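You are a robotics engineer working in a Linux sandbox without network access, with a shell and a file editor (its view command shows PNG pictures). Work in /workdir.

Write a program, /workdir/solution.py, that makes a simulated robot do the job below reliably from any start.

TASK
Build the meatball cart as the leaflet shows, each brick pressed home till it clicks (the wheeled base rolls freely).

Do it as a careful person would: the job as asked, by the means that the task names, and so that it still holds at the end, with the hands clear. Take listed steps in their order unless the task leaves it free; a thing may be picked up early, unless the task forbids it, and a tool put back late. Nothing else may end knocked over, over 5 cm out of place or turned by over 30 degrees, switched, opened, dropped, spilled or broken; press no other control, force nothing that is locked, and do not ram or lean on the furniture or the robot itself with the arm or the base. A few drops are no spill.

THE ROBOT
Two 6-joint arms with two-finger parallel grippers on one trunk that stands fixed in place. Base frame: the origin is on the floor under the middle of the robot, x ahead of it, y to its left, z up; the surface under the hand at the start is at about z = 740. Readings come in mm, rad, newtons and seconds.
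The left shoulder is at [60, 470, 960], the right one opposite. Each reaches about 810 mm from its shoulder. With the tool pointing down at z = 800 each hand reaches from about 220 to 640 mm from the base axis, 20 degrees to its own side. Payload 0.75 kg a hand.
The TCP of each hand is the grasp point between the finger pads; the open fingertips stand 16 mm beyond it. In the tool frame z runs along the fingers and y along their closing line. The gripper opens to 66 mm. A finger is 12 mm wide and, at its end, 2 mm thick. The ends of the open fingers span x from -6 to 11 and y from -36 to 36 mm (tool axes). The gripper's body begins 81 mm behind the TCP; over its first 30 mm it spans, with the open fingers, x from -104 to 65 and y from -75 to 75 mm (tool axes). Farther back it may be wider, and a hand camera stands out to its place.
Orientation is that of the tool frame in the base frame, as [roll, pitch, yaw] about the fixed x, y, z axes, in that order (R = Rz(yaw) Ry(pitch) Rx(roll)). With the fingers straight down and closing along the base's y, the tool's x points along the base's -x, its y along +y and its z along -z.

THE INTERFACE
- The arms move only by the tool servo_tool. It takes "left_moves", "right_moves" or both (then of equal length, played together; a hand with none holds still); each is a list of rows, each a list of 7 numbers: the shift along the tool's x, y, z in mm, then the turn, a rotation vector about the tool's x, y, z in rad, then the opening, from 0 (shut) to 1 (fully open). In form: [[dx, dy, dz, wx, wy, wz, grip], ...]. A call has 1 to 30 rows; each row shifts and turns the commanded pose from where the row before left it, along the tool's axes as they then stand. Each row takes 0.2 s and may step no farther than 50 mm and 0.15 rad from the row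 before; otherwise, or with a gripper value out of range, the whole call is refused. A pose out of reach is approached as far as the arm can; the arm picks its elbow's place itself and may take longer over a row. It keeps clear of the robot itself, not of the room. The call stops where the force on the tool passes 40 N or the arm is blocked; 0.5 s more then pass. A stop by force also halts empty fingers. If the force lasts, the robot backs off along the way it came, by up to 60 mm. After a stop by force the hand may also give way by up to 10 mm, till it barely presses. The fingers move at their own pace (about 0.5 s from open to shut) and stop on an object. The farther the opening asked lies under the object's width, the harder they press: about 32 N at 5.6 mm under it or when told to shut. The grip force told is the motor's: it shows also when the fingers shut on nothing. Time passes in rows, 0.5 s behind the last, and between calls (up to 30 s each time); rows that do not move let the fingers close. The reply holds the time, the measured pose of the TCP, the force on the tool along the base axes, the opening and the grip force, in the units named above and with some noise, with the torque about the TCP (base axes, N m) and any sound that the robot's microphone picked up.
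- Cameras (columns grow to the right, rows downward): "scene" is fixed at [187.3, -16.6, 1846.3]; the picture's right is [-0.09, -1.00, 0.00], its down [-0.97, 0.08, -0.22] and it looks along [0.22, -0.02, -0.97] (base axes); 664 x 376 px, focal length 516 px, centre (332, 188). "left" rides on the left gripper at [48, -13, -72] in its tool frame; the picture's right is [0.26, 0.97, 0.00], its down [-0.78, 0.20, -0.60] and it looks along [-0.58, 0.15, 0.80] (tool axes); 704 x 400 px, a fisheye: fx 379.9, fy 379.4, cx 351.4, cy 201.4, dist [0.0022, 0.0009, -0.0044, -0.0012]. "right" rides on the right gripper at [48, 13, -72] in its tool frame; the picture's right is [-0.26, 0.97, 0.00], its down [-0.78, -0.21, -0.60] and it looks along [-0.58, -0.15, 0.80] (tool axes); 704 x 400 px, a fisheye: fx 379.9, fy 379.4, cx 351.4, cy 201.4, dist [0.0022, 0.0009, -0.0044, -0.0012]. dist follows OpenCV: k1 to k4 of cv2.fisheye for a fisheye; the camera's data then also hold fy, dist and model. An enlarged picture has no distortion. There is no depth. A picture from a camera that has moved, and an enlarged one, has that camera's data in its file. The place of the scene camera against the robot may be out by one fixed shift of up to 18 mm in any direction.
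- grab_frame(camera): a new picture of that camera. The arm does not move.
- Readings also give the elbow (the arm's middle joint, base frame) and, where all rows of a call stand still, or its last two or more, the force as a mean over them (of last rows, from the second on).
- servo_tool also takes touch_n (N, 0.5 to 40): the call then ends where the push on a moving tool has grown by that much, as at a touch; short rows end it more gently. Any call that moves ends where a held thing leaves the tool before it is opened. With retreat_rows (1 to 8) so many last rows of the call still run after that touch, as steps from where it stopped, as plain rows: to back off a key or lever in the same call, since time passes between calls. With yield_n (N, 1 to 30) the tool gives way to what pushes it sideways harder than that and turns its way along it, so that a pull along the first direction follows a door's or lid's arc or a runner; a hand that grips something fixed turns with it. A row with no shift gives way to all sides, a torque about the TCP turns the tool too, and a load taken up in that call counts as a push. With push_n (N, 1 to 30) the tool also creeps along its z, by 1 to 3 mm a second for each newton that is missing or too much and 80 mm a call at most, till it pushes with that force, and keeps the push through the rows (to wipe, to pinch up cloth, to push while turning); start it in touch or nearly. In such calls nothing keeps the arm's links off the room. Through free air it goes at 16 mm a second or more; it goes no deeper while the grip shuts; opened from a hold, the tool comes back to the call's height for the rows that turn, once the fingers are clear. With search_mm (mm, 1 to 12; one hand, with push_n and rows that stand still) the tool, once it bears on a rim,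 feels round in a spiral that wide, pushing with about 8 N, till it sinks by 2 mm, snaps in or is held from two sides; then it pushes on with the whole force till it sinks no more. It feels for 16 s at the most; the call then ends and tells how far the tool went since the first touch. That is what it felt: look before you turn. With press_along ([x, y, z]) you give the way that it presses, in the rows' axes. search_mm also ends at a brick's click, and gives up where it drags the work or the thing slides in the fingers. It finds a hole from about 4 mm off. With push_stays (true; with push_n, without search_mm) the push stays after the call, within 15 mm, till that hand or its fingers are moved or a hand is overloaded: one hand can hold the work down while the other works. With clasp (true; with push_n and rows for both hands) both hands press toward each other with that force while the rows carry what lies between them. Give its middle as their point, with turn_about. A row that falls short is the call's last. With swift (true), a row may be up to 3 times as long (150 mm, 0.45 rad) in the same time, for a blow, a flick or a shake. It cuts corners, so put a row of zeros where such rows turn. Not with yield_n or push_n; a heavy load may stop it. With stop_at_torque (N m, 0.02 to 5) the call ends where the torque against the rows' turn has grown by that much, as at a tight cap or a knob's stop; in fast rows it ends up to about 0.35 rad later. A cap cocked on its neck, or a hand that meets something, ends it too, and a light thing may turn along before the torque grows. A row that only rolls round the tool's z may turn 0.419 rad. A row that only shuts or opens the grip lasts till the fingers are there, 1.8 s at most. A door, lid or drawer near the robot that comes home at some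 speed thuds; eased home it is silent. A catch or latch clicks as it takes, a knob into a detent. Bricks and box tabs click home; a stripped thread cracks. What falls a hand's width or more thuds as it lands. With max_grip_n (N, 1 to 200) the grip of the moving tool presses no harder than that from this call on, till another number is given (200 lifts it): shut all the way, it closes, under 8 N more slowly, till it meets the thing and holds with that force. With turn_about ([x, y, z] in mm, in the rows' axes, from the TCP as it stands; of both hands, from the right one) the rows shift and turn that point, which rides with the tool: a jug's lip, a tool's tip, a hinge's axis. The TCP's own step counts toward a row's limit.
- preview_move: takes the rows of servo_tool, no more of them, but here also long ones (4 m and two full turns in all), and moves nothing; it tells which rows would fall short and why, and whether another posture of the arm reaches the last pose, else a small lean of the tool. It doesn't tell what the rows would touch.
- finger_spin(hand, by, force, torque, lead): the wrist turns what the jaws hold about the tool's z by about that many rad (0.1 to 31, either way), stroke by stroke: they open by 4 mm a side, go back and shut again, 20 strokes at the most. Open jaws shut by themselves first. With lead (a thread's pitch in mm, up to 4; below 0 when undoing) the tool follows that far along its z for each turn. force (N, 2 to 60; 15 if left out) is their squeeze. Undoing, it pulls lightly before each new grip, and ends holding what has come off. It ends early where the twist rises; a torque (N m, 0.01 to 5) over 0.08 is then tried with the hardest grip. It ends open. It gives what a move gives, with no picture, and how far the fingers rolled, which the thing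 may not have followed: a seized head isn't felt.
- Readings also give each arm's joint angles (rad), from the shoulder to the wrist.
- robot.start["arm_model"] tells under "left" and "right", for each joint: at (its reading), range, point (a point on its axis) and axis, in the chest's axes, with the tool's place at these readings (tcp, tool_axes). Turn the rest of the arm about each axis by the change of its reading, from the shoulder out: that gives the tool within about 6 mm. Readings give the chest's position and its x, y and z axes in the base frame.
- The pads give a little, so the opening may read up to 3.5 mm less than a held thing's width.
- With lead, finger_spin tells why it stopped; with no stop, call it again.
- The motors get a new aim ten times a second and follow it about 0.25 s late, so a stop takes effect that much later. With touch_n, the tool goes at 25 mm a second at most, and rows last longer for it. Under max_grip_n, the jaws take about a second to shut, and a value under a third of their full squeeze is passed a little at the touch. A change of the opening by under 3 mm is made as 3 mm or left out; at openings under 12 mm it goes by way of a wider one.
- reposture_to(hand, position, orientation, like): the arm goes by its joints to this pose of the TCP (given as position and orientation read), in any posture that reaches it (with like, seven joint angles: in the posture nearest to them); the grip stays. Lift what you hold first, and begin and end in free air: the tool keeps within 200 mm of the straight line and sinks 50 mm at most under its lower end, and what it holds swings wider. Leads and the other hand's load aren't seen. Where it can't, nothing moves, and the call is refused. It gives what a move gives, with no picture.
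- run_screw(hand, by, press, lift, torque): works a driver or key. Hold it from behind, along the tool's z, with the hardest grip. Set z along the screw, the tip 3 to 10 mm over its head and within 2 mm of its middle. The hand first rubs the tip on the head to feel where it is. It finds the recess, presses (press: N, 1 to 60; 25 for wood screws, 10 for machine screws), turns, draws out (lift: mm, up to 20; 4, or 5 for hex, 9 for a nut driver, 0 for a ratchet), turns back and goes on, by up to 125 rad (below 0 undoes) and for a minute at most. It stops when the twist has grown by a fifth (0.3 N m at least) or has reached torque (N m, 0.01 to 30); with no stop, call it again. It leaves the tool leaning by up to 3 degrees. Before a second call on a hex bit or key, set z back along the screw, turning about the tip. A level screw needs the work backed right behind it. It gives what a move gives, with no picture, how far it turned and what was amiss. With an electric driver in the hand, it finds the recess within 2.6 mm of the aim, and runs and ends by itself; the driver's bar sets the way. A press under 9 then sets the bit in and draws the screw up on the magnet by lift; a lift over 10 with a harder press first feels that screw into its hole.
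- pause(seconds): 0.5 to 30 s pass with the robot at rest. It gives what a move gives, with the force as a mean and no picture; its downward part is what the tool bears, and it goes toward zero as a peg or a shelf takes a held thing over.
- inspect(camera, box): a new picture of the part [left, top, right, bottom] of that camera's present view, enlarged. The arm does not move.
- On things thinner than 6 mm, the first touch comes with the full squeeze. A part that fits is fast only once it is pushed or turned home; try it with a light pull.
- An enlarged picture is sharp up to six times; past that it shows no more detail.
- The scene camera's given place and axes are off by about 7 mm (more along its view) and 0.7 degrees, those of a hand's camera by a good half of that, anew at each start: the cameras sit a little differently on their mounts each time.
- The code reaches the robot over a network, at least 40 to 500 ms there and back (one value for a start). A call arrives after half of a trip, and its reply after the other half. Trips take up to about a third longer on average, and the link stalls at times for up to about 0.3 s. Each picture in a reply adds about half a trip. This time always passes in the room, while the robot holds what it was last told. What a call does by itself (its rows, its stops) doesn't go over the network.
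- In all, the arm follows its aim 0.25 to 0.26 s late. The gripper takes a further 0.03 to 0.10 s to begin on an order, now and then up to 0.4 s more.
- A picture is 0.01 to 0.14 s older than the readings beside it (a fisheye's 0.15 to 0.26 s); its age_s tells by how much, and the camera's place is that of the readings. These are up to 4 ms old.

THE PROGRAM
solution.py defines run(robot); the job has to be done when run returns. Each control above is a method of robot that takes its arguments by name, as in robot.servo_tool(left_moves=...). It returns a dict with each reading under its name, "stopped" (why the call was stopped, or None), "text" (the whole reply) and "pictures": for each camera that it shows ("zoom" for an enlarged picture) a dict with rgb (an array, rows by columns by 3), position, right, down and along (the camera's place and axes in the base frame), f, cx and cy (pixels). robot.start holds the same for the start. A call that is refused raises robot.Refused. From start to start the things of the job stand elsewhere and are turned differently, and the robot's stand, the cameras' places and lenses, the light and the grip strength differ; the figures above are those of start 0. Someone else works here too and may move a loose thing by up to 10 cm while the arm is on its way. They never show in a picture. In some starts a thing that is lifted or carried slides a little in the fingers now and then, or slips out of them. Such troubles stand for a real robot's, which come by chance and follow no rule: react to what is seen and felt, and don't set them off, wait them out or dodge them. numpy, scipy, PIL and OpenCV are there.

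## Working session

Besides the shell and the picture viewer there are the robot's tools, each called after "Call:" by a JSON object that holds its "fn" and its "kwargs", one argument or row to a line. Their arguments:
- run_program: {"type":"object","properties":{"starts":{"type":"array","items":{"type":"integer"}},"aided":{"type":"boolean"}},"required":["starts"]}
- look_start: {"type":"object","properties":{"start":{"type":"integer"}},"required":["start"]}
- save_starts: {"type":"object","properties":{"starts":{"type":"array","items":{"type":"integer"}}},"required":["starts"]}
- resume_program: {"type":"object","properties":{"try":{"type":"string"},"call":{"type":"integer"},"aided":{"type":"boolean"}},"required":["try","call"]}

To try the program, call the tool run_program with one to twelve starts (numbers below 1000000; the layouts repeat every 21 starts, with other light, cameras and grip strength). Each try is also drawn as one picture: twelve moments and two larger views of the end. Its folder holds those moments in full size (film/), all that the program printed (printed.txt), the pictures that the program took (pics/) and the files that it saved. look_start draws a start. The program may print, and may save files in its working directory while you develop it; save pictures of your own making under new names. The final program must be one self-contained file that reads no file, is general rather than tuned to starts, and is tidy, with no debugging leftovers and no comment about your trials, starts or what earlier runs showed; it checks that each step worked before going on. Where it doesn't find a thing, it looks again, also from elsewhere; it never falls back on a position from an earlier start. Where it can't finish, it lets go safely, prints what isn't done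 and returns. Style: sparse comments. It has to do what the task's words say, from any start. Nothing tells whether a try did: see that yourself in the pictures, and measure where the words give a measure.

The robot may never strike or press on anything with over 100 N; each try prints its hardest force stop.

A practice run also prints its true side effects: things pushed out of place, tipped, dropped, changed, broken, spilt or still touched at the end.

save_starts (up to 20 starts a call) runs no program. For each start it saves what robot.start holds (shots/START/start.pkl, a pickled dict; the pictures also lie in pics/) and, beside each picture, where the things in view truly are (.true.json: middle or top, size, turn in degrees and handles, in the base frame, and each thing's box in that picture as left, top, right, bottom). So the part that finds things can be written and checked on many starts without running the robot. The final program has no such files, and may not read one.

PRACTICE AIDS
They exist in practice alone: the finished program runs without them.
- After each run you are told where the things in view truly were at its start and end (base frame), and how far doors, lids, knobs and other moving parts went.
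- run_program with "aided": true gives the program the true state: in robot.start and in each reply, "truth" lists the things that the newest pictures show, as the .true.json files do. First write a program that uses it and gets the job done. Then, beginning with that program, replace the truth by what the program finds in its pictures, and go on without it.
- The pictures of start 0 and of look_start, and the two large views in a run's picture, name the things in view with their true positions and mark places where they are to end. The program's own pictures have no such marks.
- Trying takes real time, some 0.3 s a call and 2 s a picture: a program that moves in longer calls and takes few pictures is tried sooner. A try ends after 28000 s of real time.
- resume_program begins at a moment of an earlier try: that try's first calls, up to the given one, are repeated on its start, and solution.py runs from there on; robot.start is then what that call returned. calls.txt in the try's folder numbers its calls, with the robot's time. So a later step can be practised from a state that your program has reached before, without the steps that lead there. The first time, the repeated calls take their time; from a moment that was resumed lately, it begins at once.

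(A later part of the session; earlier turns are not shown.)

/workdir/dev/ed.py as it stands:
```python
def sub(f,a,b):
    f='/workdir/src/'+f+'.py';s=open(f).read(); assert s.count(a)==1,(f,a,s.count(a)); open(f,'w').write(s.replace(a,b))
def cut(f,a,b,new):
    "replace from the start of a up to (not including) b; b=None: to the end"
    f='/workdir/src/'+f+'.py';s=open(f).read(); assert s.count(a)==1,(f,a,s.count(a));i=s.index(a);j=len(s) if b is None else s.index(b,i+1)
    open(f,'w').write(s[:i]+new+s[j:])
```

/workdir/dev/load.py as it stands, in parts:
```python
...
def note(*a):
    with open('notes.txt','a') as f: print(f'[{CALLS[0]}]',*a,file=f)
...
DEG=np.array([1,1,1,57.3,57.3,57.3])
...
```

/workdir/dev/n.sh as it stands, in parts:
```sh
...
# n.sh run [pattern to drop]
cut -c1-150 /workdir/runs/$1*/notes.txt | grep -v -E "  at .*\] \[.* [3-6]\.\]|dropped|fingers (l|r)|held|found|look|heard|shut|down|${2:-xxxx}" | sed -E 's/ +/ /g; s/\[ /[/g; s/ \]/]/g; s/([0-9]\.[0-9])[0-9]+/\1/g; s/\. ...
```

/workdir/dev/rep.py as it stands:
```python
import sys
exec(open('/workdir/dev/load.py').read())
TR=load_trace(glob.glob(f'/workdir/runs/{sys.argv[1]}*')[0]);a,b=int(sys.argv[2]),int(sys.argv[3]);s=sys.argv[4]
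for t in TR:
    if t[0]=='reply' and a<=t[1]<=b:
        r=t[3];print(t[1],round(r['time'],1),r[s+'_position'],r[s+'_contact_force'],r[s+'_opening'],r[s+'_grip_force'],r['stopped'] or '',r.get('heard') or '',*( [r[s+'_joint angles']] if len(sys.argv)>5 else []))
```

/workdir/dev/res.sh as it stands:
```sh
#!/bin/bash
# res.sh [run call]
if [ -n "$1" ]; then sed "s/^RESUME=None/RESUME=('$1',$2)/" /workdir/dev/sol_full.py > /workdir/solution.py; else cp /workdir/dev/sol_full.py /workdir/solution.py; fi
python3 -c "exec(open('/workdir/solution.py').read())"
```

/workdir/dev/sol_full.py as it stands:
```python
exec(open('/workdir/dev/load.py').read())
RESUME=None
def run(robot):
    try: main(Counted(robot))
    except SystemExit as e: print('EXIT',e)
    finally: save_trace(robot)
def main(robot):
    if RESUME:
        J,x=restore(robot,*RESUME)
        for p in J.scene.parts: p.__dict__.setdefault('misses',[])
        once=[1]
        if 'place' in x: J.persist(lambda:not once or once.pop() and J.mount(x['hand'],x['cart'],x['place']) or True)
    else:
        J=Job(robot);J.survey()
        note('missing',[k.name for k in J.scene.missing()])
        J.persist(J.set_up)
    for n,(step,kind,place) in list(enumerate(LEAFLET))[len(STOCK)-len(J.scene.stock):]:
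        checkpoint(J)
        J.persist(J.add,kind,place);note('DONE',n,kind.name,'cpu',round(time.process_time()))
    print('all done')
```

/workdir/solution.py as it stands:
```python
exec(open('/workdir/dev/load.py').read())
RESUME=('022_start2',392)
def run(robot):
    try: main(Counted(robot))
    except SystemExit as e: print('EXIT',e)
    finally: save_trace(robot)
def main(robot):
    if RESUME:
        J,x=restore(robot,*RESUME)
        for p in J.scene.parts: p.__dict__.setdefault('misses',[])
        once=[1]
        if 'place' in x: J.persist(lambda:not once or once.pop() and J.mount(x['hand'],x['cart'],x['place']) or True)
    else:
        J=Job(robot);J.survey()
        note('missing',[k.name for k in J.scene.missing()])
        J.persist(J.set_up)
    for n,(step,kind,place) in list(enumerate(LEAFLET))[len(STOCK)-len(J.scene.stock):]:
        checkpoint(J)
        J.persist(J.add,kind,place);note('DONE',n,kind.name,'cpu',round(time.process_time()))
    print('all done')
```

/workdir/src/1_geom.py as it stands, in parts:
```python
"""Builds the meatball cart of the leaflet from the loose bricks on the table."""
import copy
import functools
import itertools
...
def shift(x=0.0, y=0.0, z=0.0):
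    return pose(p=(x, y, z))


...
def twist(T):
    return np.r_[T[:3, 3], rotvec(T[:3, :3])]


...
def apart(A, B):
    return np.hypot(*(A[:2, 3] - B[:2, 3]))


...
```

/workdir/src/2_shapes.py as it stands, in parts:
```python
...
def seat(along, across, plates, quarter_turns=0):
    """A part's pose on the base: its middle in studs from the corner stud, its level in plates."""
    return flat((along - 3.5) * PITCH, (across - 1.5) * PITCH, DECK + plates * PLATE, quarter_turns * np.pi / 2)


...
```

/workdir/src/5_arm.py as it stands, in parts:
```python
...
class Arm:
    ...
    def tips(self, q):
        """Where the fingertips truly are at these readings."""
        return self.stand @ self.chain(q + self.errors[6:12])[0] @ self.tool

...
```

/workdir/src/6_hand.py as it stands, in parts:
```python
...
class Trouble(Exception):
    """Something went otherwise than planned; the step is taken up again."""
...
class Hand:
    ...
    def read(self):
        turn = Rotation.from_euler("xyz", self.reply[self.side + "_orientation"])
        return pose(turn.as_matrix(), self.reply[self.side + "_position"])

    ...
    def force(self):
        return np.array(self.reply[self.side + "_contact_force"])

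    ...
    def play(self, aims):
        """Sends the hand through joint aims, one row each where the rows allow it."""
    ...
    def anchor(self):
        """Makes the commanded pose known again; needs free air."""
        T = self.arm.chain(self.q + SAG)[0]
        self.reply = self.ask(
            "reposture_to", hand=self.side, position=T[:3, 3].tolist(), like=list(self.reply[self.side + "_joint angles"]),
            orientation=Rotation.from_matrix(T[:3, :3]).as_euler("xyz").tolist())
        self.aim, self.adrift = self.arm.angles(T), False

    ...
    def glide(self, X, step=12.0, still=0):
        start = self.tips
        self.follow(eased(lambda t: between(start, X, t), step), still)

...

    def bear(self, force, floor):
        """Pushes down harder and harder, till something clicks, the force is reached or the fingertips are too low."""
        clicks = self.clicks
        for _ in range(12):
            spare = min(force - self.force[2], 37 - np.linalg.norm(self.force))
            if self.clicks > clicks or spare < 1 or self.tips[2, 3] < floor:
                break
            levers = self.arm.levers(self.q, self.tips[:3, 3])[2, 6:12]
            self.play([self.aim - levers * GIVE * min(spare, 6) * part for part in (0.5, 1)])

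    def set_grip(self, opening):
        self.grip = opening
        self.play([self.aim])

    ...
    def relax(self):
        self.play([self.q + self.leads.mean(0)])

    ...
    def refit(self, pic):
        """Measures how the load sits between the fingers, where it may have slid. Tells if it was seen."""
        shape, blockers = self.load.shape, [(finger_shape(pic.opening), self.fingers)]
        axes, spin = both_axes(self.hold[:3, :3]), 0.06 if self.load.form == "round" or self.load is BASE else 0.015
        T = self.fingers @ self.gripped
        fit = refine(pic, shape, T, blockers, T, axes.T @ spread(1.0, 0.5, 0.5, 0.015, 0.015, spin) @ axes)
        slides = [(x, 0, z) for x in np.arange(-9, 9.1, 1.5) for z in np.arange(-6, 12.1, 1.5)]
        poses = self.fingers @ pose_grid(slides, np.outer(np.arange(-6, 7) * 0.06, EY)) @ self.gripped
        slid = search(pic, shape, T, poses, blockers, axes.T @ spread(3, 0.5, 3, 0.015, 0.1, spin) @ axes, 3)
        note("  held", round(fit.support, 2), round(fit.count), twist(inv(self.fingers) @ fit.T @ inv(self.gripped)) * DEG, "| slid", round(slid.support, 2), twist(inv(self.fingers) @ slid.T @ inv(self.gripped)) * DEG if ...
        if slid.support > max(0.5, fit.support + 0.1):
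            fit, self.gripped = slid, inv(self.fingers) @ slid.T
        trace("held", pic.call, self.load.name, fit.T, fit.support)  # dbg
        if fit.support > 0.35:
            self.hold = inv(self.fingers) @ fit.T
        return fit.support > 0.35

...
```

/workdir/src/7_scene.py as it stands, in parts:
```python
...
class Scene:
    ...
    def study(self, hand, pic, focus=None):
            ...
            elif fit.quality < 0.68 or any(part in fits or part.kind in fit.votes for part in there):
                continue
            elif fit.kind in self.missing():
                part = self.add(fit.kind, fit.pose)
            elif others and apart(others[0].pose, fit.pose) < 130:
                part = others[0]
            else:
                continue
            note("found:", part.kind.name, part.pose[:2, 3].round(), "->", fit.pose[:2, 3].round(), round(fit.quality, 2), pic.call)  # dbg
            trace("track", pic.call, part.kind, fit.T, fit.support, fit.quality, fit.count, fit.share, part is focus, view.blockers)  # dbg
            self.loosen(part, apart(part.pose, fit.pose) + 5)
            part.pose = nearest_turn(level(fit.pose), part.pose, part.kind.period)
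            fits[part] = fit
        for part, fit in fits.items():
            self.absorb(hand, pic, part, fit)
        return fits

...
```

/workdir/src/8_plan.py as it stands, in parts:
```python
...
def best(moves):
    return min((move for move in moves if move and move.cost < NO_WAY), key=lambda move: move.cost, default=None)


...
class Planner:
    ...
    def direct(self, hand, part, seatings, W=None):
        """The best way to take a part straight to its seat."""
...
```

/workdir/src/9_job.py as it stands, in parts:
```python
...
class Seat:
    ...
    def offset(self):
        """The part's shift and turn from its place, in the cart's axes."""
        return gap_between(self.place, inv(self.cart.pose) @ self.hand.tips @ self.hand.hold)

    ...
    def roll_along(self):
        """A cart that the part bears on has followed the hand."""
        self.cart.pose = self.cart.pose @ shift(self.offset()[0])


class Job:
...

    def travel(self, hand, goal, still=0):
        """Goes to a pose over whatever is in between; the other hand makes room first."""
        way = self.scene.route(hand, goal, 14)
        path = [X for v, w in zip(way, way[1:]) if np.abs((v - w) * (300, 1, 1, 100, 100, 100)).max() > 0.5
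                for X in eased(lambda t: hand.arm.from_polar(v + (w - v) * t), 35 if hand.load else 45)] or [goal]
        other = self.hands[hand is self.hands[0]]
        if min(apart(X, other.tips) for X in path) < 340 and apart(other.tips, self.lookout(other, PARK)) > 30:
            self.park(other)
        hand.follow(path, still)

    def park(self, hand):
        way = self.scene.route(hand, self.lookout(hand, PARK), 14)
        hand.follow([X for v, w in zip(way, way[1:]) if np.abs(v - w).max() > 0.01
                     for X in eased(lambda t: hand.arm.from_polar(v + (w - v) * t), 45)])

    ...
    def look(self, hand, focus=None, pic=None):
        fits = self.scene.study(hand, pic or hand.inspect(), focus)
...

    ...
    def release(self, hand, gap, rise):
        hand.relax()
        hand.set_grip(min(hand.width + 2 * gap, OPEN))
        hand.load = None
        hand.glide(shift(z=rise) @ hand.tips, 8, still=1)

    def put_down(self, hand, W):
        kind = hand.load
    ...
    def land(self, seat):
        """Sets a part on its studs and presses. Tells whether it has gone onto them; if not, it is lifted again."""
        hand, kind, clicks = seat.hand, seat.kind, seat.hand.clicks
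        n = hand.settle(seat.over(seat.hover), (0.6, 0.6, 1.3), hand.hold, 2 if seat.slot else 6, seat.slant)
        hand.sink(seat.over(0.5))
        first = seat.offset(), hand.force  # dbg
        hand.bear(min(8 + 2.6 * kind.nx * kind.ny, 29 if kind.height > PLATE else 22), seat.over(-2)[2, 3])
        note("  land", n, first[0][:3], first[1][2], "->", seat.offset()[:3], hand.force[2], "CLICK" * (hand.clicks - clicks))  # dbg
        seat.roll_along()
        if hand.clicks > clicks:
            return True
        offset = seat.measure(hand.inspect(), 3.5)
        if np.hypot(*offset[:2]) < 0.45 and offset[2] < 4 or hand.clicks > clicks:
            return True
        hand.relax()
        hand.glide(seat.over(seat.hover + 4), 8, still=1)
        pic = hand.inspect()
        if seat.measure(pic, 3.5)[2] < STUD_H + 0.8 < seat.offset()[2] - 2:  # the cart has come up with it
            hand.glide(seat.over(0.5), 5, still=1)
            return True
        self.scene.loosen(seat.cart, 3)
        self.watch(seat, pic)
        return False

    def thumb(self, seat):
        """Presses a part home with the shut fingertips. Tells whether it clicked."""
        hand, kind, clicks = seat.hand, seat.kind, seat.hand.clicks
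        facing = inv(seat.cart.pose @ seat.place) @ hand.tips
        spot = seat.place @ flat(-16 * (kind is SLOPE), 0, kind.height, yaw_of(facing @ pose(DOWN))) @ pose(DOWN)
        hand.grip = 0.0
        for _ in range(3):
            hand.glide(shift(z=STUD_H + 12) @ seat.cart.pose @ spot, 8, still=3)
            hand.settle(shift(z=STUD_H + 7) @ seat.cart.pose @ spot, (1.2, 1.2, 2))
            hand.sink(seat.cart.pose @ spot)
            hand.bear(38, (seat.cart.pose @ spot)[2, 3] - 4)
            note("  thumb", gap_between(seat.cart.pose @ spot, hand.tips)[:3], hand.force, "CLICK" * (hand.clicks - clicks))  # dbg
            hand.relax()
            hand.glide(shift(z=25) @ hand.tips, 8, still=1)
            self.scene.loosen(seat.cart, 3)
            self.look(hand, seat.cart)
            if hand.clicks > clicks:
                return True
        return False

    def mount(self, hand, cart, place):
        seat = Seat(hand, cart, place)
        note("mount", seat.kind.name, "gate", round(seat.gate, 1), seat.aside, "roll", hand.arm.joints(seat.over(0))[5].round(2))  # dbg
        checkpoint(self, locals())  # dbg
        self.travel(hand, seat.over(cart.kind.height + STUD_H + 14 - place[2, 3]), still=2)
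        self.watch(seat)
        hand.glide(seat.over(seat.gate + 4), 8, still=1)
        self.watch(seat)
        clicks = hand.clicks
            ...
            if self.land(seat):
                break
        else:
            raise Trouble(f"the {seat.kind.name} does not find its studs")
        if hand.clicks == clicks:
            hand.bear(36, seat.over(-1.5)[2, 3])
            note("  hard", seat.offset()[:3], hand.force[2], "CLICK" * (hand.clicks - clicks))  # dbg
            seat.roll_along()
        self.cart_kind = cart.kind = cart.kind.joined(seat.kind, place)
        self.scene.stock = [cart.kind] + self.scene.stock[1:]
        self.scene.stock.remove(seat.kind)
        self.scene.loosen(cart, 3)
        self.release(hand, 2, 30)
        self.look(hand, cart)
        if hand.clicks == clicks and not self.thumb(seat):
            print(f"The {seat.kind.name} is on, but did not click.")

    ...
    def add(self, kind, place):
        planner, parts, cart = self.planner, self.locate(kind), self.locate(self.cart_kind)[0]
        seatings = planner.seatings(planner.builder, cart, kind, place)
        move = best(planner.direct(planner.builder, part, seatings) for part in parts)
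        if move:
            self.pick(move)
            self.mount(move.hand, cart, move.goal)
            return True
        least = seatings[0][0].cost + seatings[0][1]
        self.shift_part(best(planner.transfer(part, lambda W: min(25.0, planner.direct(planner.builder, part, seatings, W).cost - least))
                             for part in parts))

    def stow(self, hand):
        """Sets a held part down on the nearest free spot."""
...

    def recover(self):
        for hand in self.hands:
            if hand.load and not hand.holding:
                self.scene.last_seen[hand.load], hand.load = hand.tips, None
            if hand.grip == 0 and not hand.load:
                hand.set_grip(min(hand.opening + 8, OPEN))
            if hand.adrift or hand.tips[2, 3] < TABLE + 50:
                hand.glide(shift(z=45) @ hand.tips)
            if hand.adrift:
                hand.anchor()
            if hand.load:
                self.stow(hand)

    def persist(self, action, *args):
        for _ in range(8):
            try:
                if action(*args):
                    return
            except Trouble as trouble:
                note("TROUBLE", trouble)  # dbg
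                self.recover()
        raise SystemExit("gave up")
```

```bash
cd /workdir; cat > /tmp/e.py <<'E'
exec(open('/workdir/dev/ed.py').read())
cut('6_hand','    def bear(','    def set_grip','''    def lean(self, newtons):
        """Presses down by about that much more; a stop by force just ends it."""
        levers = self.arm.levers(self.q, self.tips[:3, 3])[2, 6:12]
        with contextlib.suppress(Trouble):
            self.play([self.aim - levers * GIVE * newtons * part for part in (0.5, 1)])

    def bear(self, force, floor):
        """Pushes down harder and harder, till something clicks, the force is reached or the fingertips are too low."""
        clicks = self.clicks
        for _ in range(12):
            spare = min(force - self.force[2], 37 - np.linalg.norm(self.force))
            if self.clicks > clicks or spare < 1 or self.tips[2, 3] < floor or self.reply["stopped"]:
                break
            self.lean(min(spare, 6))

''')
sub('1_geom','import copy\n','import contextlib\nimport copy\n')
sub('9_job','''        if np.hypot(*offset[:2]) < 0.45 and offset[2] < 4 or hand.clicks > clicks:''','''        if np.hypot(*offset[:2]) < (1.3 if offset[2] < 2.4 else 0.45) and offset[2] < 4 or hand.clicks > clicks:''')
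sub('9_job','''        for _ in range(3):
            hand.glide(shift(z=STUD_H + 12)''','''        for blow in (8, 15, 22):
            self.steady(hand)
            hand.glide(shift(z=STUD_H + 12)''')
sub('9_job','''            note("  thumb",''','''            if hand.clicks == clicks and hand.force[2] > 20:
                hand.lean(blow)
            note("  thumb",''')
sub('9_job','''    def travel(self, hand, goal, still=0):
        """Goes to a pose over whatever is in between; the other hand makes room first."""
''','''    def steady(self, hand):
        if hand.adrift:
            hand.glide(shift(z=35) @ hand.tips)
            hand.anchor()

    def travel(self, hand, goal, still=0):
        """Goes to a pose over whatever is in between; the other hand makes room first."""
        self.steady(hand)
''')
sub('9_job','''    def park(self, hand):
''','''    def park(self, hand):
        self.steady(hand)
''')
sub('9_job','''        self.cart_kind = cart.kind = cart.kind.joined''','''        if hand.clicks > clicks and hand.holding and seat.kind.ny > 1:
            self.roll_back(seat)
        self.cart_kind = cart.kind = cart.kind.joined''')
sub('9_job','''    def mount(self, hand, cart, place):''','''    def roll_back(self, seat):
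        """Rolls a cart that has strayed back to its site, by the part just pressed on."""
        way = (inv(seat.cart.pose) @ self.planner.site)[0, 3]
        if abs(way) > 18:
            note("  roll back", way)  # dbg
            with contextlib.suppress(Trouble):
                seat.hand.relax()
                seat.hand.glide(seat.cart.pose @ shift(way) @ inv(seat.cart.pose) @ seat.hand.tips, 4, still=1)
            seat.roll_along()

    def mount(self, hand, cart, place):''')
sub('9_job','''        self.release(hand, 2, 30)
        self.look(hand, cart)''','''        with contextlib.suppress(Trouble):
            self.release(hand, 2, 30)
        self.look(hand, cart)''')
sub('9_job','''        hand.relax()
        hand.set_grip(min(hand.width + 2 * gap, OPEN))
        hand.load = None
''','''        hand.load = None
        hand.relax()
        hand.set_grip(min(hand.width + 2 * gap, OPEN))
''')
cut('9_job','    def recover(self):',None,'''    def recover(self):
        for hand in self.hands:
            if hand.load and not hand.holding:
                note("LOST", hand.load.name, hand.opening, hand.tips[:3, 3])  # dbg
                self.scene.last_seen[hand.load], hand.load = hand.tips, None
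            if hand.grip == 0 and not hand.load:
                hand.set_grip(min(hand.opening + 8, OPEN))
            if hand.tips[2, 3] < TABLE + 50:
                hand.glide(shift(z=45) @ hand.tips)
            if hand.load:
                self.stow(hand)

    def persist(self, action, *args):
        troubled = False
        for _ in range(10):
            try:
                if troubled:
                    self.recover()
                troubled = False
                if action(*args):
                    return
            except Trouble as trouble:
                note("TROUBLE", trouble)  # dbg
                troubled = True
                if "nowhere to be seen" in str(trouble): break  # dbg
        raise SystemExit("gave up")
''')
sub('9_job','''        move = best(planner.direct(planner.builder, part, seatings) for part in parts)
''','''        if not seatings:
            raise Trouble("the cart is out of reach")
        move = best(planner.direct(planner.builder, part, seatings) for part in parts)
''')
sub('6_hand','''        if slid.support > max(0.5, fit.support + 0.1):
''','''        if slid.support > max(0.5, fit.support + 0.1):
            note("  SLID", twist(inv(self.fingers) @ slid.T @ inv(self.gripped)) * DEG)  # dbg
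''')
sub('7_scene','''            note("found:",''','''            note("MOVED", part.kind.name, round(apart(part.pose, fit.pose))) if apart(part.pose, fit.pose) > 15 else 0  # dbg
            note("found:",''')
E
python3 /tmp/e.py; sed -i "s/^    print('all done')/    for h in J.hands: J.park(h)\n    print('all done')/" dev/sol_full.py; dev/res.sh; cat > dev/sum.py <<'E'
# sum.py run-prefix : one compact line of events per start
import sys,glob,re
for d in sorted(glob.glob(f'/workdir/runs/{sys.argv[1]}*'),key=lambda d:int(d.split('start')[-1])):
    try: L=open(d+'/notes.txt').read().splitlines()
    except OSError: continue
    out=[];c=dict(land=0,thread=0,put=0)
    for l in L:
        call,t=l[1:].split('] ',1);t=t.strip();w=t.split()[0]
        if w in c: c[w]+=1
        if w=='DONE':
            out.append(t.split()[1]+(f"t{c['thread']}" if c['thread']>1 else '')+(f"l{c['land']}" if c['land']>1 else '')+(f"p{c['put']}" if c['put']>1 else ''));c=dict.fromkeys(c,0)
        elif w in('TROUBLE','LOST','MOVED','gone:','FALLEN'): out.append(f"<{call} {t.replace('TROUBLE ','').replace('the ','')[:48]}>")
        elif w=='missing' and '[]' not in t: out.append(t)
        elif w=='SLID': out.append(f'<{call} slid>')
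        elif w in('hard','thumb'): out.append(w[0].upper()+('' if 'CLICK' in t else '-'))
        elif w=='roll': out.append('R')
        elif w=='heard' and 'click' not in t: out.append(f'<{call} {t[6:26]}>')
    print(d.split('/')[-1],'calls',call,' '.join(out)[:int(sys.argv[2]) if len(sys.argv)>2 else 700]);print()
E
```

```text
(no output)
```

Call:
{"fn": "run_program", "kwargs": {
  "starts": [0,1,3,4,5,6,7,8]
}}

```text
start 0: the program ran to its end; ended at 1405 s after 729 calls; force stops 0; side effects: none; picture: runs/025_start0/film.png
truly, at the start (base frame, mm): dark grey wheeled base middle [520.0, -4.0, 758.0], turned 179.0 degrees; blue two-by-four brick middle [307.0, -173.0, 752.0], turned -87.0 degrees; blue two-by-four brick middle [415.0, 317.0, 752.0], turned -3.0 degrees; white one-by-four brick middle [276.0, 293.0, 752.0], turned 94.0 degrees; light green round brick middle [440.0, -232.0, 752.0], turned 150.0 degrees; yellow three-by-four building plate middle [220.0, -361.0, 745.0], turned 111.0 degrees; yellow three-by-four building plate middle [567.0, 137.0, 745.0], turned 76.0 degrees; grey round brick middle [434.0, -513.0, 752.0], turned -97.0 degrees; black two-by-two building plate middle [462.0, -144.0, 745.0], turned 84.0 degrees; orange two-by-two brick middle [320.0, -81.0, 752.0], turned 88.0 degrees; white round brick middle [218.0, -99.0, 752.0], turned 33.0 degrees; red round brick middle [263.0, 174.0, 752.0], turned 104.0 degrees; brown round brick middle [407.0, -73.0, 752.0], turned 11.0 degrees; white one-by-four window frame middle [406.0, 93.0, 761.0], turned -110.0 degrees; white one-by-four window frame middle [503.0, -220.0, 761.0], turned -121.0 degrees; red two-by-eight building plate middle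 [352.0, -298.0, 745.0], turned -4.0 degrees
truly, at the end (base frame, mm): dark grey wheeled base middle [455.0, -633.0, 758.0], turned -47.0 degrees; blue two-by-four brick middle [487.0, -668.0, 784.0], turned -137.0 degrees; blue two-by-four brick middle [422.0, -597.0, 784.0], turned 43.0 degrees; white one-by-four brick middle [472.0, -616.0, 784.0], turned -47.0 degrees; light green round brick middle [443.0, -643.0, 784.0], turned 133.0 degrees; yellow three-by-four building plate middle [482.0, -662.0, 797.0], turned 43.0 degrees; yellow three-by-four building plate middle [427.0, -603.0, 796.0], turned 43.0 degrees; grey round brick middle [443.0, -643.0, 803.0], turned -47.0 degrees; black two-by-two building plate middle [443.0, -644.0, 816.0], turned 43.0 degrees; orange two-by-two brick middle [476.0, -656.0, 809.0], turned -47.0 degrees; white round brick middle [445.0, -598.0, 809.0], turned -47.0 degrees; red round brick middle [489.0, -634.0, 809.0], turned 56.0 degrees; brown round brick middle [421.0, -631.0, 809.0], turned 99.0 degrees; white one-by-four window frame middle [417.0, -591.0, 819.0], turned -137.0 degrees; white one-by-four window frame middle [493.0, -674.0, 819.0], turned -137.0 degrees; red two-by-eight building plate middle [454.0, -632.0, 841.0], turned -47.0 degrees
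all done

start 1: the program ran to its end; ended at 292 s after 175 calls; force stops 0; side effects: gerobak is still touched; picture: runs/025_start1/film.png
truly, at the start (base frame, mm): dark grey wheeled base middle [601.0, 329.0, 758.0], turned -19.0 degrees; blue two-by-four brick middle [315.0, -101.0, 752.0], turned -17.0 degrees; blue two-by-four brick middle [516.0, 132.0, 752.0], turned -12.0 degrees; white one-by-four brick middle [452.0, 263.0, 752.0], turned -81.0 degrees; light green round brick middle [577.0, -321.0, 752.0], turned -140.0 degrees; yellow three-by-four building plate middle [592.0, -124.0, 745.0], turned -170.0 degrees; yellow three-by-four building plate middle [401.0, 383.0, 745.0], turned -33.0 degrees; grey round brick middle [388.0, -103.0, 752.0], turned -41.0 degrees; black two-by-two building plate middle [336.0, 1.0, 745.0], turned 113.0 degrees; orange two-by-two brick middle [399.0, 178.0, 752.0], turned 100.0 degrees; white round brick middle [541.0, 54.0, 752.0], turned -11.0 degrees; red round brick middle [270.0, 380.0, 752.0], turned 67.0 degrees; brown round brick middle [483.0, 0.0, 752.0], turned -16.0 degrees; white one-by-four window frame middle [462.0, 520.0, 761.0], turned -78.0 degrees; white one-by-four window frame middle [285.0, -233.0, 761.0], turned 57.0 degrees; red two-by-eight building plate middle [388.0, -412.0, 745.0], turned -180.0 degrees
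truly, at the end (base frame, mm): dark grey wheeled base middle [456.0, 572.0, 758.0], turned -8.0 degrees; blue two-by-four brick middle [408.0, 579.0, 784.0], turned 82.0 degrees; blue two-by-four brick middle [503.0, 564.0, 784.0], turned 82.0 degrees; white one-by-four brick middle [459.0, 596.0, 796.0], turned -9.0 degrees; light green round brick middle [577.0, -321.0, 752.0], turned -140.0 degrees; yellow three-by-four building plate middle [592.0, -124.0, 745.0], turned -170.0 degrees; yellow three-by-four building plate middle [401.0, 383.0, 745.0], turned -33.0 degrees; grey round brick middle [388.0, -103.0, 752.0], turned -41.0 degrees; black two-by-two building plate middle [336.0, 1.0, 745.0], turned 113.0 degrees; orange two-by-two brick middle [399.0, 178.0, 752.0], turned 100.0 degrees; white round brick middle [541.0, 54.0, 752.0], turned -11.0 degrees; red round brick middle [270.0, 380.0, 752.0], turned 67.0 degrees; brown round brick middle [483.0, 0.0, 752.0], turned -16.0 degrees; white one-by-four window frame middle [598.0, 454.0, 761.0], turned -119.0 degrees; white one-by-four window frame middle [285.0, -233.0, 761.0], turned 57.0 degrees; red two-by-eight building plate middle [388.0, -412.0, 745.0], turned -180.0 degrees
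EXIT nowhere to stow

start 3: the program ran to its end; ended at 1370 s after 745 calls; force stops 1, the hardest at 40 N; side effects: none; picture: runs/025_start3/film.png
truly, at the start (base frame, mm): dark grey wheeled base middle [510.0, 141.0, 758.0], turned 10.0 degrees; blue two-by-four brick middle [404.0, 14.0, 752.0], turned 165.0 degrees; blue two-by-four brick middle [422.0, 281.0, 752.0], turned -35.0 degrees; white one-by-four brick middle [404.0, 195.0, 752.0], turned 73.0 degrees; light green round brick middle [459.0, -413.0, 752.0], turned -5.0 degrees; yellow three-by-four building plate middle [434.0, -196.0, 745.0], turned 80.0 degrees; yellow three-by-four building plate middle [545.0, 469.0, 745.0], turned -2.0 degrees; grey round brick middle [530.0, -382.0, 752.0], turned 175.0 degrees; black two-by-two building plate middle [458.0, -350.0, 745.0], turned -146.0 degrees; orange two-by-two brick middle [302.0, 169.0, 752.0], turned -84.0 degrees; white round brick middle [271.0, -32.0, 752.0], turned -87.0 degrees; red round brick middle [314.0, 110.0, 752.0], turned 168.0 degrees; brown round brick middle [409.0, -77.0, 752.0], turned 25.0 degrees; white one-by-four window frame middle [305.0, 442.0, 761.0], turned -53.0 degrees; white one-by-four window frame middle [298.0, -197.0, 761.0], turned 163.0 degrees; red two-by-eight building plate middle [542.0, -80.0, 745.0], turned 67.0 degrees
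truly, at the end (base frame, mm): dark grey wheeled base middle [490.0, 473.0, 758.0], turned 21.0 degrees; blue two-by-four brick middle [535.0, 490.0, 784.0], turned 111.0 degrees; blue two-by-four brick middle [445.0, 456.0, 784.0], turned -69.0 degrees; white one-by-four brick middle [499.0, 450.0, 784.0], turned -159.0 degrees; yellow three-by-four building plate middle [528.0, 487.0, 796.0], turned 111.0 degrees; yellow three-by-four building plate middle [453.0, 459.0, 796.0], turned -69.0 degrees; black two-by-two building plate middle [485.0, 488.0, 816.0], turned -69.0 degrees; orange two-by-two brick middle [460.0, 462.0, 809.0], turned 21.0 degrees; white round brick middle [526.0, 469.0, 809.0], turned -70.0 degrees; red round brick middle [476.0, 442.0, 809.0], turned 145.0 degrees; brown round brick middle [504.0, 504.0, 809.0], turned 112.0 degrees; white one-by-four window frame middle [438.0, 453.0, 819.0], turned -69.0 degrees; white one-by-four window frame middle [543.0, 492.0, 819.0], turned -69.0 degrees; red two-by-eight building plate middle [490.0, 473.0, 841.0], turned -159.0 degrees; red two-by-three sloped brick middle [453.0, 459.0, 854.0], turned -159.0 degrees; red two-by-three sloped brick middle [528.0, 487.0, 854.0], turned 21.0 degrees
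all done

start 4: the program ran to its end; ended at 587 s after 332 calls; force stops 1, the hardest at 45 N; side effects: gerobak is still touched; picture: runs/025_start4/film.png
truly, at the start (base frame, mm): dark grey wheeled base middle [555.0, 194.0, 758.0], turned 115.0 degrees; blue two-by-four brick middle [551.0, -44.0, 752.0], turned 158.0 degrees; blue two-by-four brick middle [351.0, 202.0, 752.0], turned 86.0 degrees; white one-by-four brick middle [258.0, 15.0, 752.0], turned -99.0 degrees; light green round brick middle [498.0, -353.0, 752.0], turned -29.0 degrees; yellow three-by-four building plate middle [377.0, -270.0, 745.0], turned 58.0 degrees; yellow three-by-four building plate middle [449.0, 418.0, 745.0], turned 75.0 degrees; grey round brick middle [512.0, -170.0, 752.0], turned 15.0 degrees; black two-by-two building plate middle [400.0, -32.0, 745.0], turned -165.0 degrees; orange two-by-two brick middle [580.0, -170.0, 752.0], turned -174.0 degrees; white round brick middle [340.0, -38.0, 752.0], turned -151.0 degrees; red round brick middle [331.0, -85.0, 752.0], turned 126.0 degrees; brown round brick middle [443.0, 85.0, 752.0], turned 7.0 degrees; white one-by-four window frame middle [461.0, -63.0, 761.0], turned 76.0 degrees; white one-by-four window frame middle [553.0, -440.0, 761.0], turned -14.0 degrees; red two-by-eight building plate middle [399.0, -402.0, 745.0], turned 145.0 degrees
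truly, at the end (base frame, mm): dark grey wheeled base middle [425.0, 221.0, 758.0], turned 167.0 degrees; blue two-by-four brick middle [381.0, 229.0, 788.0], turned 77.0 degrees; blue two-by-four brick middle [472.0, 210.0, 784.0], turned 77.0 degrees; white one-by-four brick middle [398.0, 250.0, 822.0], turned -13.0 degrees; light green round brick middle [498.0, -353.0, 752.0], turned -29.0 degrees; yellow three-by-four building plate middle [377.0, -270.0, 745.0], turned 58.0 degrees; yellow three-by-four building plate middle [449.0, 418.0, 745.0], turned 75.0 degrees; grey round brick middle [512.0, -170.0, 752.0], turned 15.0 degrees; black two-by-two building plate middle [400.0, -32.0, 745.0], turned -165.0 degrees; orange two-by-two brick middle [580.0, -170.0, 752.0], turned -174.0 degrees; white round brick middle [340.0, -38.0, 752.0], turned -151.0 degrees; red round brick middle [331.0, -85.0, 752.0], turned 126.0 degrees; brown round brick middle [443.0, 85.0, 752.0], turned 7.0 degrees; white one-by-four window frame middle [461.0, -63.0, 761.0], turned 76.0 degrees; white one-by-four window frame middle [553.0, -440.0, 761.0], turned -14.0 degrees; red two-by-eight building plate middle [399.0, -402.0, 745.0], turned 145.0 degrees
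The blue 2x4 brick is on, but did not click.
EXIT gave up

start 5: the program ran to its end; ended at 1681 s after 844 calls; force stops 1, the hardest at 43 N; side effects: none; picture: runs/025_start5/film.png
truly, at the start (base frame, mm): dark grey wheeled base middle [665.0, 373.0, 758.0], turned -33.0 degrees; blue two-by-four brick middle [498.0, 268.0, 752.0], turned -42.0 degrees; blue two-by-four brick middle [392.0, 462.0, 752.0], turned -87.0 degrees; white one-by-four brick middle [483.0, 4.0, 752.0], turned 85.0 degrees; light green round brick middle [632.0, -326.0, 752.0], turned -159.0 degrees; yellow three-by-four building plate middle [365.0, -371.0, 745.0], turned -81.0 degrees; yellow three-by-four building plate middle [497.0, 480.0, 745.0], turned -131.0 degrees; grey round brick middle [434.0, -27.0, 752.0], turned -111.0 degrees; black two-by-two building plate middle [603.0, 139.0, 745.0], turned -121.0 degrees; orange two-by-two brick middle [587.0, 59.0, 752.0], turned -5.0 degrees; white round brick middle [622.0, -56.0, 752.0], turned 79.0 degrees; red round brick middle [308.0, 471.0, 752.0], turned 132.0 degrees; white one-by-four window frame middle [373.0, 323.0, 761.0], turned 5.0 degrees; white one-by-four window frame middle [405.0, -87.0, 761.0], turned 20.0 degrees; red two-by-eight building plate middle [569.0, -152.0, 745.0], turned 30.0 degrees; red two-by-three sloped brick middle [544.0, 377.0, 752.0], turned 78.0 degrees
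truly, at the end (base frame, mm): dark grey wheeled base middle [404.0, 189.0, 758.0], turned 115.0 degrees; blue two-by-four brick middle [384.0, 233.0, 784.0], turned 25.0 degrees; blue two-by-four brick middle [424.0, 146.0, 784.0], turned 25.0 degrees; white one-by-four brick middle [382.0, 179.0, 784.0], turned -65.0 degrees; yellow three-by-four building plate middle [420.0, 153.0, 797.0], turned -155.0 degrees; yellow three-by-four building plate middle [387.0, 226.0, 796.0], turned 25.0 degrees; grey round brick middle [418.0, 196.0, 803.0], turned -65.0 degrees; black two-by-two building plate middle [418.0, 196.0, 816.0], turned -155.0 degrees; white round brick middle [403.0, 154.0, 809.0], turned 115.0 degrees; red round brick middle [372.0, 201.0, 809.0], turned 0.0 degrees; brown round brick middle [435.0, 178.0, 809.0], turned 138.0 degrees; white one-by-four window frame middle [380.0, 240.0, 819.0], turned 25.0 degrees; white one-by-four window frame middle [427.0, 138.0, 819.0], turned -155.0 degrees; red two-by-eight building plate middle [404.0, 189.0, 841.0], turned -65.0 degrees; red two-by-three sloped brick middle [387.0, 226.0, 854.0], turned 115.0 degrees; red two-by-three sloped brick middle [420.0, 153.0, 854.0], turned -65.0 degrees
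all done

start 6: the program ran to its end; ended at 253 s after 126 calls; force stops 0; side effects: none; picture: runs/025_start6/film.png
truly, at the start (base frame, mm): dark grey wheeled base middle [682.0, 161.0, 758.0], turned -76.0 degrees; blue two-by-four brick middle [632.0, -543.0, 752.0], turned -91.0 degrees; blue two-by-four brick middle [637.0, 37.0, 752.0], turned -124.0 degrees; white one-by-four brick middle [559.0, 66.0, 752.0], turned -121.0 degrees; light green round brick middle [589.0, -421.0, 752.0], turned 22.0 degrees; yellow three-by-four building plate middle [424.0, -624.0, 745.0], turned -90.0 degrees; yellow three-by-four building plate middle [486.0, -40.0, 745.0], turned 34.0 degrees; grey round brick middle [455.0, -364.0, 752.0], turned -118.0 degrees; black two-by-two building plate middle [519.0, -338.0, 745.0], turned 7.0 degrees; orange two-by-two brick middle [402.0, 280.0, 752.0], turned 83.0 degrees; white round brick middle [387.0, -99.0, 752.0], turned -161.0 degrees; red round brick middle [489.0, -153.0, 752.0], turned 126.0 degrees; brown round brick middle [553.0, 9.0, 752.0], turned -158.0 degrees; white one-by-four window frame middle [428.0, 389.0, 761.0], turned 59.0 degrees; white one-by-four window frame middle [434.0, -195.0, 761.0], turned -176.0 degrees; red two-by-eight building plate middle [572.0, -236.0, 745.0], turned 19.0 degrees
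truly, at the end (base frame, mm): dark grey wheeled base middle [478.0, 385.0, 758.0], turned -169.0 degrees; blue two-by-four brick middle [431.0, 376.0, 784.0], turned -79.0 degrees; blue two-by-four brick middle [637.0, 37.0, 752.0], turned -124.0 degrees; white one-by-four brick middle [597.0, 110.0, 752.0], turned -120.0 degrees; light green round brick middle [589.0, -421.0, 752.0], turned 22.0 degrees; yellow three-by-four building plate middle [424.0, -624.0, 745.0], turned -90.0 degrees; yellow three-by-four building plate middle [486.0, -40.0, 745.0], turned 34.0 degrees; grey round brick middle [455.0, -364.0, 752.0], turned -118.0 degrees; black two-by-two building plate middle [519.0, -338.0, 745.0], turned 7.0 degrees; orange two-by-two brick middle [402.0, 280.0, 752.0], turned 83.0 degrees; white round brick middle [387.0, -99.0, 752.0], turned -161.0 degrees; red round brick middle [489.0, -153.0, 752.0], turned 126.0 degrees; brown round brick middle [553.0, 9.0, 752.0], turned -158.0 degrees; white one-by-four window frame middle [431.0, 131.0, 761.0], turned -29.0 degrees; white one-by-four window frame middle [434.0, -195.0, 761.0], turned -176.0 degrees; red two-by-eight building plate middle [572.0, -236.0, 745.0], turned 19.0 degrees
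EXIT gave up

start 7: the program did not end by itself; ended at 43 s after 36 calls; force stops 0; side effects: none; picture: runs/025_start7/film.png
truly, at the start (base frame, mm): dark grey wheeled base middle [581.0, 93.0, 758.0], turned -95.0 degrees; blue two-by-four brick middle [527.0, -166.0, 752.0], turned -105.0 degrees; blue two-by-four brick middle [527.0, 482.0, 752.0], turned -161.0 degrees; white one-by-four brick middle [425.0, 249.0, 752.0], turned -37.0 degrees; light green round brick middle [479.0, 23.0, 752.0], turned -139.0 degrees; yellow three-by-four building plate middle [428.0, -423.0, 745.0], turned 169.0 degrees; yellow three-by-four building plate middle [305.0, 176.0, 745.0], turned -33.0 degrees; grey round brick middle [425.0, -111.0, 752.0], turned 26.0 degrees; black two-by-two building plate middle [378.0, -243.0, 745.0], turned 141.0 degrees; orange two-by-two brick middle [285.0, -62.0, 752.0], turned 126.0 degrees; white round brick middle [405.0, 109.0, 752.0], turned 63.0 degrees; red round brick middle [366.0, 7.0, 752.0], turned -80.0 degrees; brown round brick middle [432.0, -30.0, 752.0], turned 73.0 degrees; white one-by-four window frame middle [315.0, 441.0, 761.0], turned 112.0 degrees; white one-by-four window frame middle [338.0, -52.0, 761.0], turned -78.0 degrees; red two-by-eight building plate middle [573.0, -477.0, 745.0], turned 82.0 degrees
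truly, at the end (base frame, mm): dark grey wheeled base middle [581.0, 93.0, 758.0], turned -95.0 degrees; blue two-by-four brick middle [527.0, -166.0, 752.0], turned -105.0 degrees; blue two-by-four brick middle [527.0, 482.0, 752.0], turned -161.0 degrees; white one-by-four brick middle [425.0, 249.0, 752.0], turned -37.0 degrees; light green round brick middle [479.0, 23.0, 752.0], turned -139.0 degrees; yellow three-by-four building plate middle [428.0, -423.0, 745.0], turned 169.0 degrees; yellow three-by-four building plate middle [305.0, 176.0, 745.0], turned -33.0 degrees; grey round brick middle [425.0, -111.0, 752.0], turned 26.0 degrees; black two-by-two building plate middle [378.0, -243.0, 745.0], turned 141.0 degrees; orange two-by-two brick middle [285.0, -62.0, 752.0], turned 126.0 degrees; white round brick middle [405.0, 109.0, 752.0], turned 63.0 degrees; red round brick middle [366.0, 7.0, 752.0], turned -80.0 degrees; brown round brick middle [432.0, -30.0, 752.0], turned 73.0 degrees; white one-by-four window frame middle [315.0, 441.0, 761.0], turned 112.0 degrees; white one-by-four window frame middle [338.0, -52.0, 761.0], turned -78.0 degrees; red two-by-eight building plate middle [573.0, -477.0, 745.0], turned 82.0 degrees

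start 8: the program ran to its end; ended at 1338 s after 699 calls; force stops 0; side effects: none; picture: runs/025_start8/film.png
truly, at the start (base frame, mm): dark grey wheeled base middle [626.0, 296.0, 758.0], turned 78.0 degrees; blue two-by-four brick middle [298.0, -9.0, 752.0], turned 27.0 degrees; blue two-by-four brick middle [462.0, 371.0, 752.0], turned -13.0 degrees; white one-by-four brick middle [394.0, 139.0, 752.0], turned -145.0 degrees; light green round brick middle [421.0, -251.0, 752.0], turned -50.0 degrees; yellow three-by-four building plate middle [290.0, -94.0, 745.0], turned -47.0 degrees; yellow three-by-four building plate middle [505.0, 104.0, 745.0], turned 37.0 degrees; grey round brick middle [369.0, -348.0, 752.0], turned -105.0 degrees; black two-by-two building plate middle [409.0, 64.0, 745.0], turned -45.0 degrees; orange two-by-two brick middle [492.0, 33.0, 752.0], turned -176.0 degrees; white round brick middle [606.0, -41.0, 752.0], turned 0.0 degrees; red round brick middle [531.0, 325.0, 752.0], turned 76.0 degrees; brown round brick middle [339.0, 415.0, 752.0], turned -44.0 degrees; white one-by-four window frame middle [474.0, 178.0, 761.0], turned -169.0 degrees; white one-by-four window frame middle [392.0, -23.0, 761.0], turned -54.0 degrees; red two-by-eight building plate middle [487.0, -108.0, 745.0], turned 121.0 degrees
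truly, at the end (base frame, mm): dark grey wheeled base middle [506.0, 482.0, 758.0], turned -23.0 degrees; blue two-by-four brick middle [550.0, 463.0, 784.0], turned 67.0 degrees; blue two-by-four brick middle [462.0, 501.0, 784.0], turned 67.0 degrees; white one-by-four brick middle [497.0, 460.0, 784.0], turned 157.0 degrees; light green round brick middle [512.0, 497.0, 784.0], turned 67.0 degrees; yellow three-by-four building plate middle [543.0, 466.0, 796.0], turned 67.0 degrees; yellow three-by-four building plate middle [469.0, 498.0, 796.0], turned 67.0 degrees; black two-by-two building plate middle [512.0, 496.0, 816.0], turned -23.0 degrees; orange two-by-two brick middle [477.0, 494.0, 809.0], turned -113.0 degrees; white round brick middle [529.0, 455.0, 809.0], turned 67.0 degrees; red round brick middle [475.0, 469.0, 809.0], turned -13.0 degrees; brown round brick middle [538.0, 494.0, 809.0], turned -66.0 degrees; white one-by-four window frame middle [455.0, 504.0, 819.0], turned -113.0 degrees; white one-by-four window frame middle [558.0, 460.0, 819.0], turned 67.0 degrees; red two-by-eight building plate middle [506.0, 482.0, 841.0], turned 157.0 degrees; red two-by-three sloped brick middle [469.0, 498.0, 854.0], turned 157.0 degrees
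all done
```

```bash
cd /workdir; python3 dev/sum.py 025 520; tail -8 runs/025_start7/printed.txt | cut -c1-200
```

```text
025_start0 calls 727 <57 slid> 0 1 2t2 3 H- T 4l2 H- 5 6 7 8 9 10l3 <440 slid> <445 brown 1x1 round brick cannot be pressed on as it> <467 slid> H 11t4l3 12 13 H- T 14 15 H 16 <689 slid> H 17 <722 pop> 18

025_start1 calls 175 0l2p2 1 <158 slid> <161 slid> <165 slid> <168 slid> <172 slid> <175 slid> <175 white 1x4 brick cannot be pressed on as it is he>

025_start3 calls 743 <63 slid> 0p2 1 2 3 H- <206 pop> T 4 H- T 5 6 <307 slid> 7 8 R 9 10l4 <430 slid> 11 12 13 <530 gone: red 2x8 plate [542. -82.] 530> <530 fingers do not get round red 2x8 plate> <556 stopped in row 22 (left hand): held thing left t> <556 LOST red 2x8 plate 0.0 [503.26 410.78 862.6 ]> 14l2p2 15 16 <672 slid> <686 slid> 17 18

025_start4 calls 332 <73 slid> 0p3 H- T- T- T- 1 <188 cart is not where it was> <204 cart is not where it was> <220 cart is not where it was> <236 cart is not where it was> <251 cart is not where it was> <267 cart is not where it was> <283 cart is not where it was> <300 cart is not where it was> <316 cart is not where it was> <332 cart is not where it was>

025_start5 calls 842 0l2 1l2 <143 slid> 2 3l2 <228 slid> H- T 4l3 H 5 <355 slid> <366 slid> 6l3 H 7l2 8 R 9 <518 gone: red 1x1 round brick [302. 476.] 518> <518 red 1x1 round brick was not where it had been> 10 <545 brown 1x1 round brick needs another grip> <556 slid> <558 slid> H- T- T 11 12 13 14p2 15 <746 slid> H 16 <775 slid> H 17 18

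025_start6 calls 126 <76 slid> <126 gone: white 1x4 brick [566.  63.] 126> 0l2p4 <126 no way to take a part> <126 no way to take a part> <126 no way to take a part> <126 no way to take a part> <126 no way to take a part> <126 no way to take a part> <126 no way to take a part> <126 no way to take a part> <126 no way to take a part> <126 no way to take a part>

025_start7 calls 36 

025_start8 calls 697 0p2 1 2 3 H- T 4l2 H- T 5 <285 slid> <297 slid> H 6l2 7 8 9 10 <433 pop> 11l2 12 13 14l2 15l3 16 <617 slid> <634 slid> H 17 18
```

```bash
cd /workdir; ls runs/025_start7; cat runs/025_start7/printed.txt | tail -5; tail -3 runs/025_start7/notes.txt | cut -c1-150; tail -2 runs/025_start7/calls.txt; cat > dev/nn.sh <<'E'
#!/bin/bash
# nn.sh run from to [drop]
awk -F'[][]' -v a=$2 -v b=$3 '$2>=a && $2<=b' /workdir/runs/$1*/notes.txt | grep -v -E "${4:-xxxx}" | sed -E 's/ +/ /g; s/\[ /[/g; s/ \]/]/g; s/([0-9]\.[0-9])[0-9]+/\1/g; s/\.([] ])/\1/g; s/ (brick|plate)//; s/^\[([0-9]+)\]/\1/' | cut -c1-125
E
chmod +x dev/nn.sh; dev/nn.sh 025_start0 708 727 "held|look"; echo; dev/nn.sh 025_start3 190 222 "held|look"; echo; dev/nn.sh 025_start8 420 446 "held|look"
```

```text
calls.txt
film
film.png
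notes.txt
pics
printed.txt
solution.py
[20] fingers left [0.99, 0.99, 0.99, 0.97] [0.66 2.67 0.31] [0.02 0.01 0.01]
[36] fingers right [0.99, 0.99, 0.98, 0.97] [0.46 1.44 0.95] [0.   0.   0.01]
35 42.5 s servo_tool
36 42.5 s inspect
710 at [-3.4 0.8 -0.2] [-5 -1 4]
711 at [1.7 1.1 1.5] [0 0 4]
712 shut 30.0 31.7
714 mount yellow round gate 4.3 [0 0 0] roll 0.4
722 heard pop
723 heard click
723 land 2 [-0.3 0.1 2.7] 8.5 -> [-0.9 0.3 0.6] 11.8 CLICK
727 DONE 18 yellow round cpu 128

192 hard [-3.7 -0.4 -2.3] 0.0 
206 heard pop
207 heard click
207 thumb [3.2 1.7 3.7] [5.1 0.2 34.3] CLICK
210 DONE 4 yellow 3x4 cpu 64
210 pick yellow 3x4 right [434 -197] cost 6 tilt -0.1 off 0 z 1.4 open 61.6
213 at [0.9 0.2 0.4] [-1 -1 9]
214 shut 46.8 32.9
216 put yellow 3x4 [360 30]
219 down [-2.8 0.2 1.5 -0.1 0.0 0.2] [0.6 0 6.3]

420 mount brown 1x1 round gate 19.2 [1 0 0] roll 0.4
428 thread 1 [1.8 1.5 15.1 -0.0 0.3 0.5] [1 1 5]
433 heard pop
433 land 2 [-1.3 -0.2 3.6] 8.1 -> [-0.9 -0.1 3.6] 10.4 
434 seen [-0.3 -0.5 3.7 0.1 -0.4 0.1] 0.7 223
437 seen [0.3 1.0 10.3 0.0 0.2 0] 0.6 186
443 heard click
443 land 3 [-2.3 0.0 3.0] 4.3 -> [-3.5 0.0 -0.4] 10.7 CLICK
```

```bash
cd /workdir; cat runs/02*/notes.txt | grep heard | cut -d']' -f2 | sort | uniq -c; grep -l pop runs/0*/notes.txt; python3 dev/rep.py 025_start0 717 726 right; python3 dev/rep.py 025_start3 186 208 left | cut -c1-90; python3 dev/rep.py 025_start8 431 434 left; dev/nn.sh 025_start3 180 200 "look"
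```

```text
    115  heard click
      1  heard click, click
      3  heard pop
runs/025_start0/notes.txt
runs/025_start3/notes.txt
runs/025_start8/notes.txt
717 1385.1 [457.3, -631.7, 894.7] [1.7, 0.0, 5.1] 30.0 31.9  
719 1388.3 [457.5, -632.7, 893.8] [2.0, -0.4, 5.4] 30.0 31.9  
720 1390.7 [457.3, -634.0, 893.3] [2.5, -0.7, 4.3] 30.0 31.8  
721 1393.1 [457.1, -633.4, 893.2] [1.4, -0.8, 3.4] 30.0 32.2  
722 1394.5 [457.1, -633.0, 888.1] [4.1, -2.3, 8.5] 30.0 32.0  pop
723 1395.6 [457.4, -633.5, 886.0] [1.8, -0.7, 11.8] 30.0 31.7  click
724 1396.6 [457.4, -633.5, 885.9] [1.4, -0.2, -1.5] 30.0 31.7  
725 1397.8 [457.8, -632.4, 885.9] [3.7, -0.9, -0.5] 35.1 0.2  
726 1399.9 [456.6, -631.3, 915.8] [2.3, -0.2, -7.1] 35.1 0.0  
186 328.8 [465.5, 451.5, 809.9] [2.1, 0.2, 16.7] 46.8 32.5  
187 330.0 [465.3, 451.5, 809.5] [0.1, 0.1, 20.6] 46.8 32.6  
188 331.2 [464.4, 451.1, 809.2] [1.0, 0.3, 22.1] 46.8 33.0  
190 332.9 [462.7, 450.4, 806.6] [4.9, -0.2, 26.7] 46.8 32.5  
191 334.1 [462.5, 450.4, 806.3] [0.6, -1.1, 31.6] 46.8 33.2  
192 335.6 [461.1, 449.6, 804.7] [-1.9, 0.7, 0.0] 46.9 32.7 stopped in row 2 (left hand): t
193 336.7 [462.7, 449.9, 805.8] [-0.4, -0.2, -8.8] 46.8 33.1  
194 337.9 [463.6, 450.0, 807.3] [3.8, -0.7, -6.9] 51.9 0.0  
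195 340.0 [471.0, 449.7, 847.6] [0.9, -0.2, -8.8] 51.9 0.0  
197 342.3 [476.6, 449.7, 893.5] [1.4, -1.0, -6.7] 0.0 25.9  
198 343.3 [476.7, 449.9, 893.7] [2.0, 0.4, -1.8] 0.0 25.5  
199 346.9 [463.2, 456.2, 829.8] [1.3, 0.3, 4.2] 0.0 25.9  
200 349.4 [464.6, 456.3, 825.5] [1.8, 0.1, 4.4] 0.0 26.0  
201 351.8 [464.8, 456.6, 824.5] [2.1, -0.7, 4.5] 0.0 25.7  
202 354.2 [463.9, 456.3, 825.2] [1.3, 0.2, 5.0] 0.0 25.9  
203 356.6 [464.0, 455.5, 825.1] [2.3, -0.6, 5.1] 0.0 26.1  
204 358.4 [467.0, 456.6, 818.0] [0.9, 0.4, 12.1] 0.0 25.8  
205 359.5 [467.9, 457.0, 818.1] [-1.3, 1.6, 19.3] 0.0 26.1  
206 360.7 [468.2, 457.2, 818.0] [3.0, 0.9, 26.0] 0.0 25.2  pop
207 361.9 [468.2, 456.9, 817.2] [5.1, 0.2, 34.3] 0.0 25.7  click
208 362.9 [468.1, 456.8, 817.8] [0.1, -0.3, -1.4] 0.0 26.0  
431 830.5 [539.3, 495.0, 833.4] [3.9, 0.9, 2.7] 14.4 29.4  
432 832.3 [537.0, 494.8, 826.5] [1.9, 0.3, 8.1] 14.4 28.6  
433 833.5 [537.4, 494.7, 826.5] [-0.5, 0.6, 10.4] 14.4 29.5  pop
188 land 4 [1.8 -0.7 3.7] 10.2 -> [0.4 -0.4 1.9] 22.1 
189 held 0.8 207 [-0.2 0.0 -0.0 0.0 0.5 -0.4] | slid 0.8 
189 seen [0.2 -0.0 2.4 0.5 -0.0 -0.0] 0.8 157
192 hard [-3.7 -0.4 -2.3] 0.0 
```

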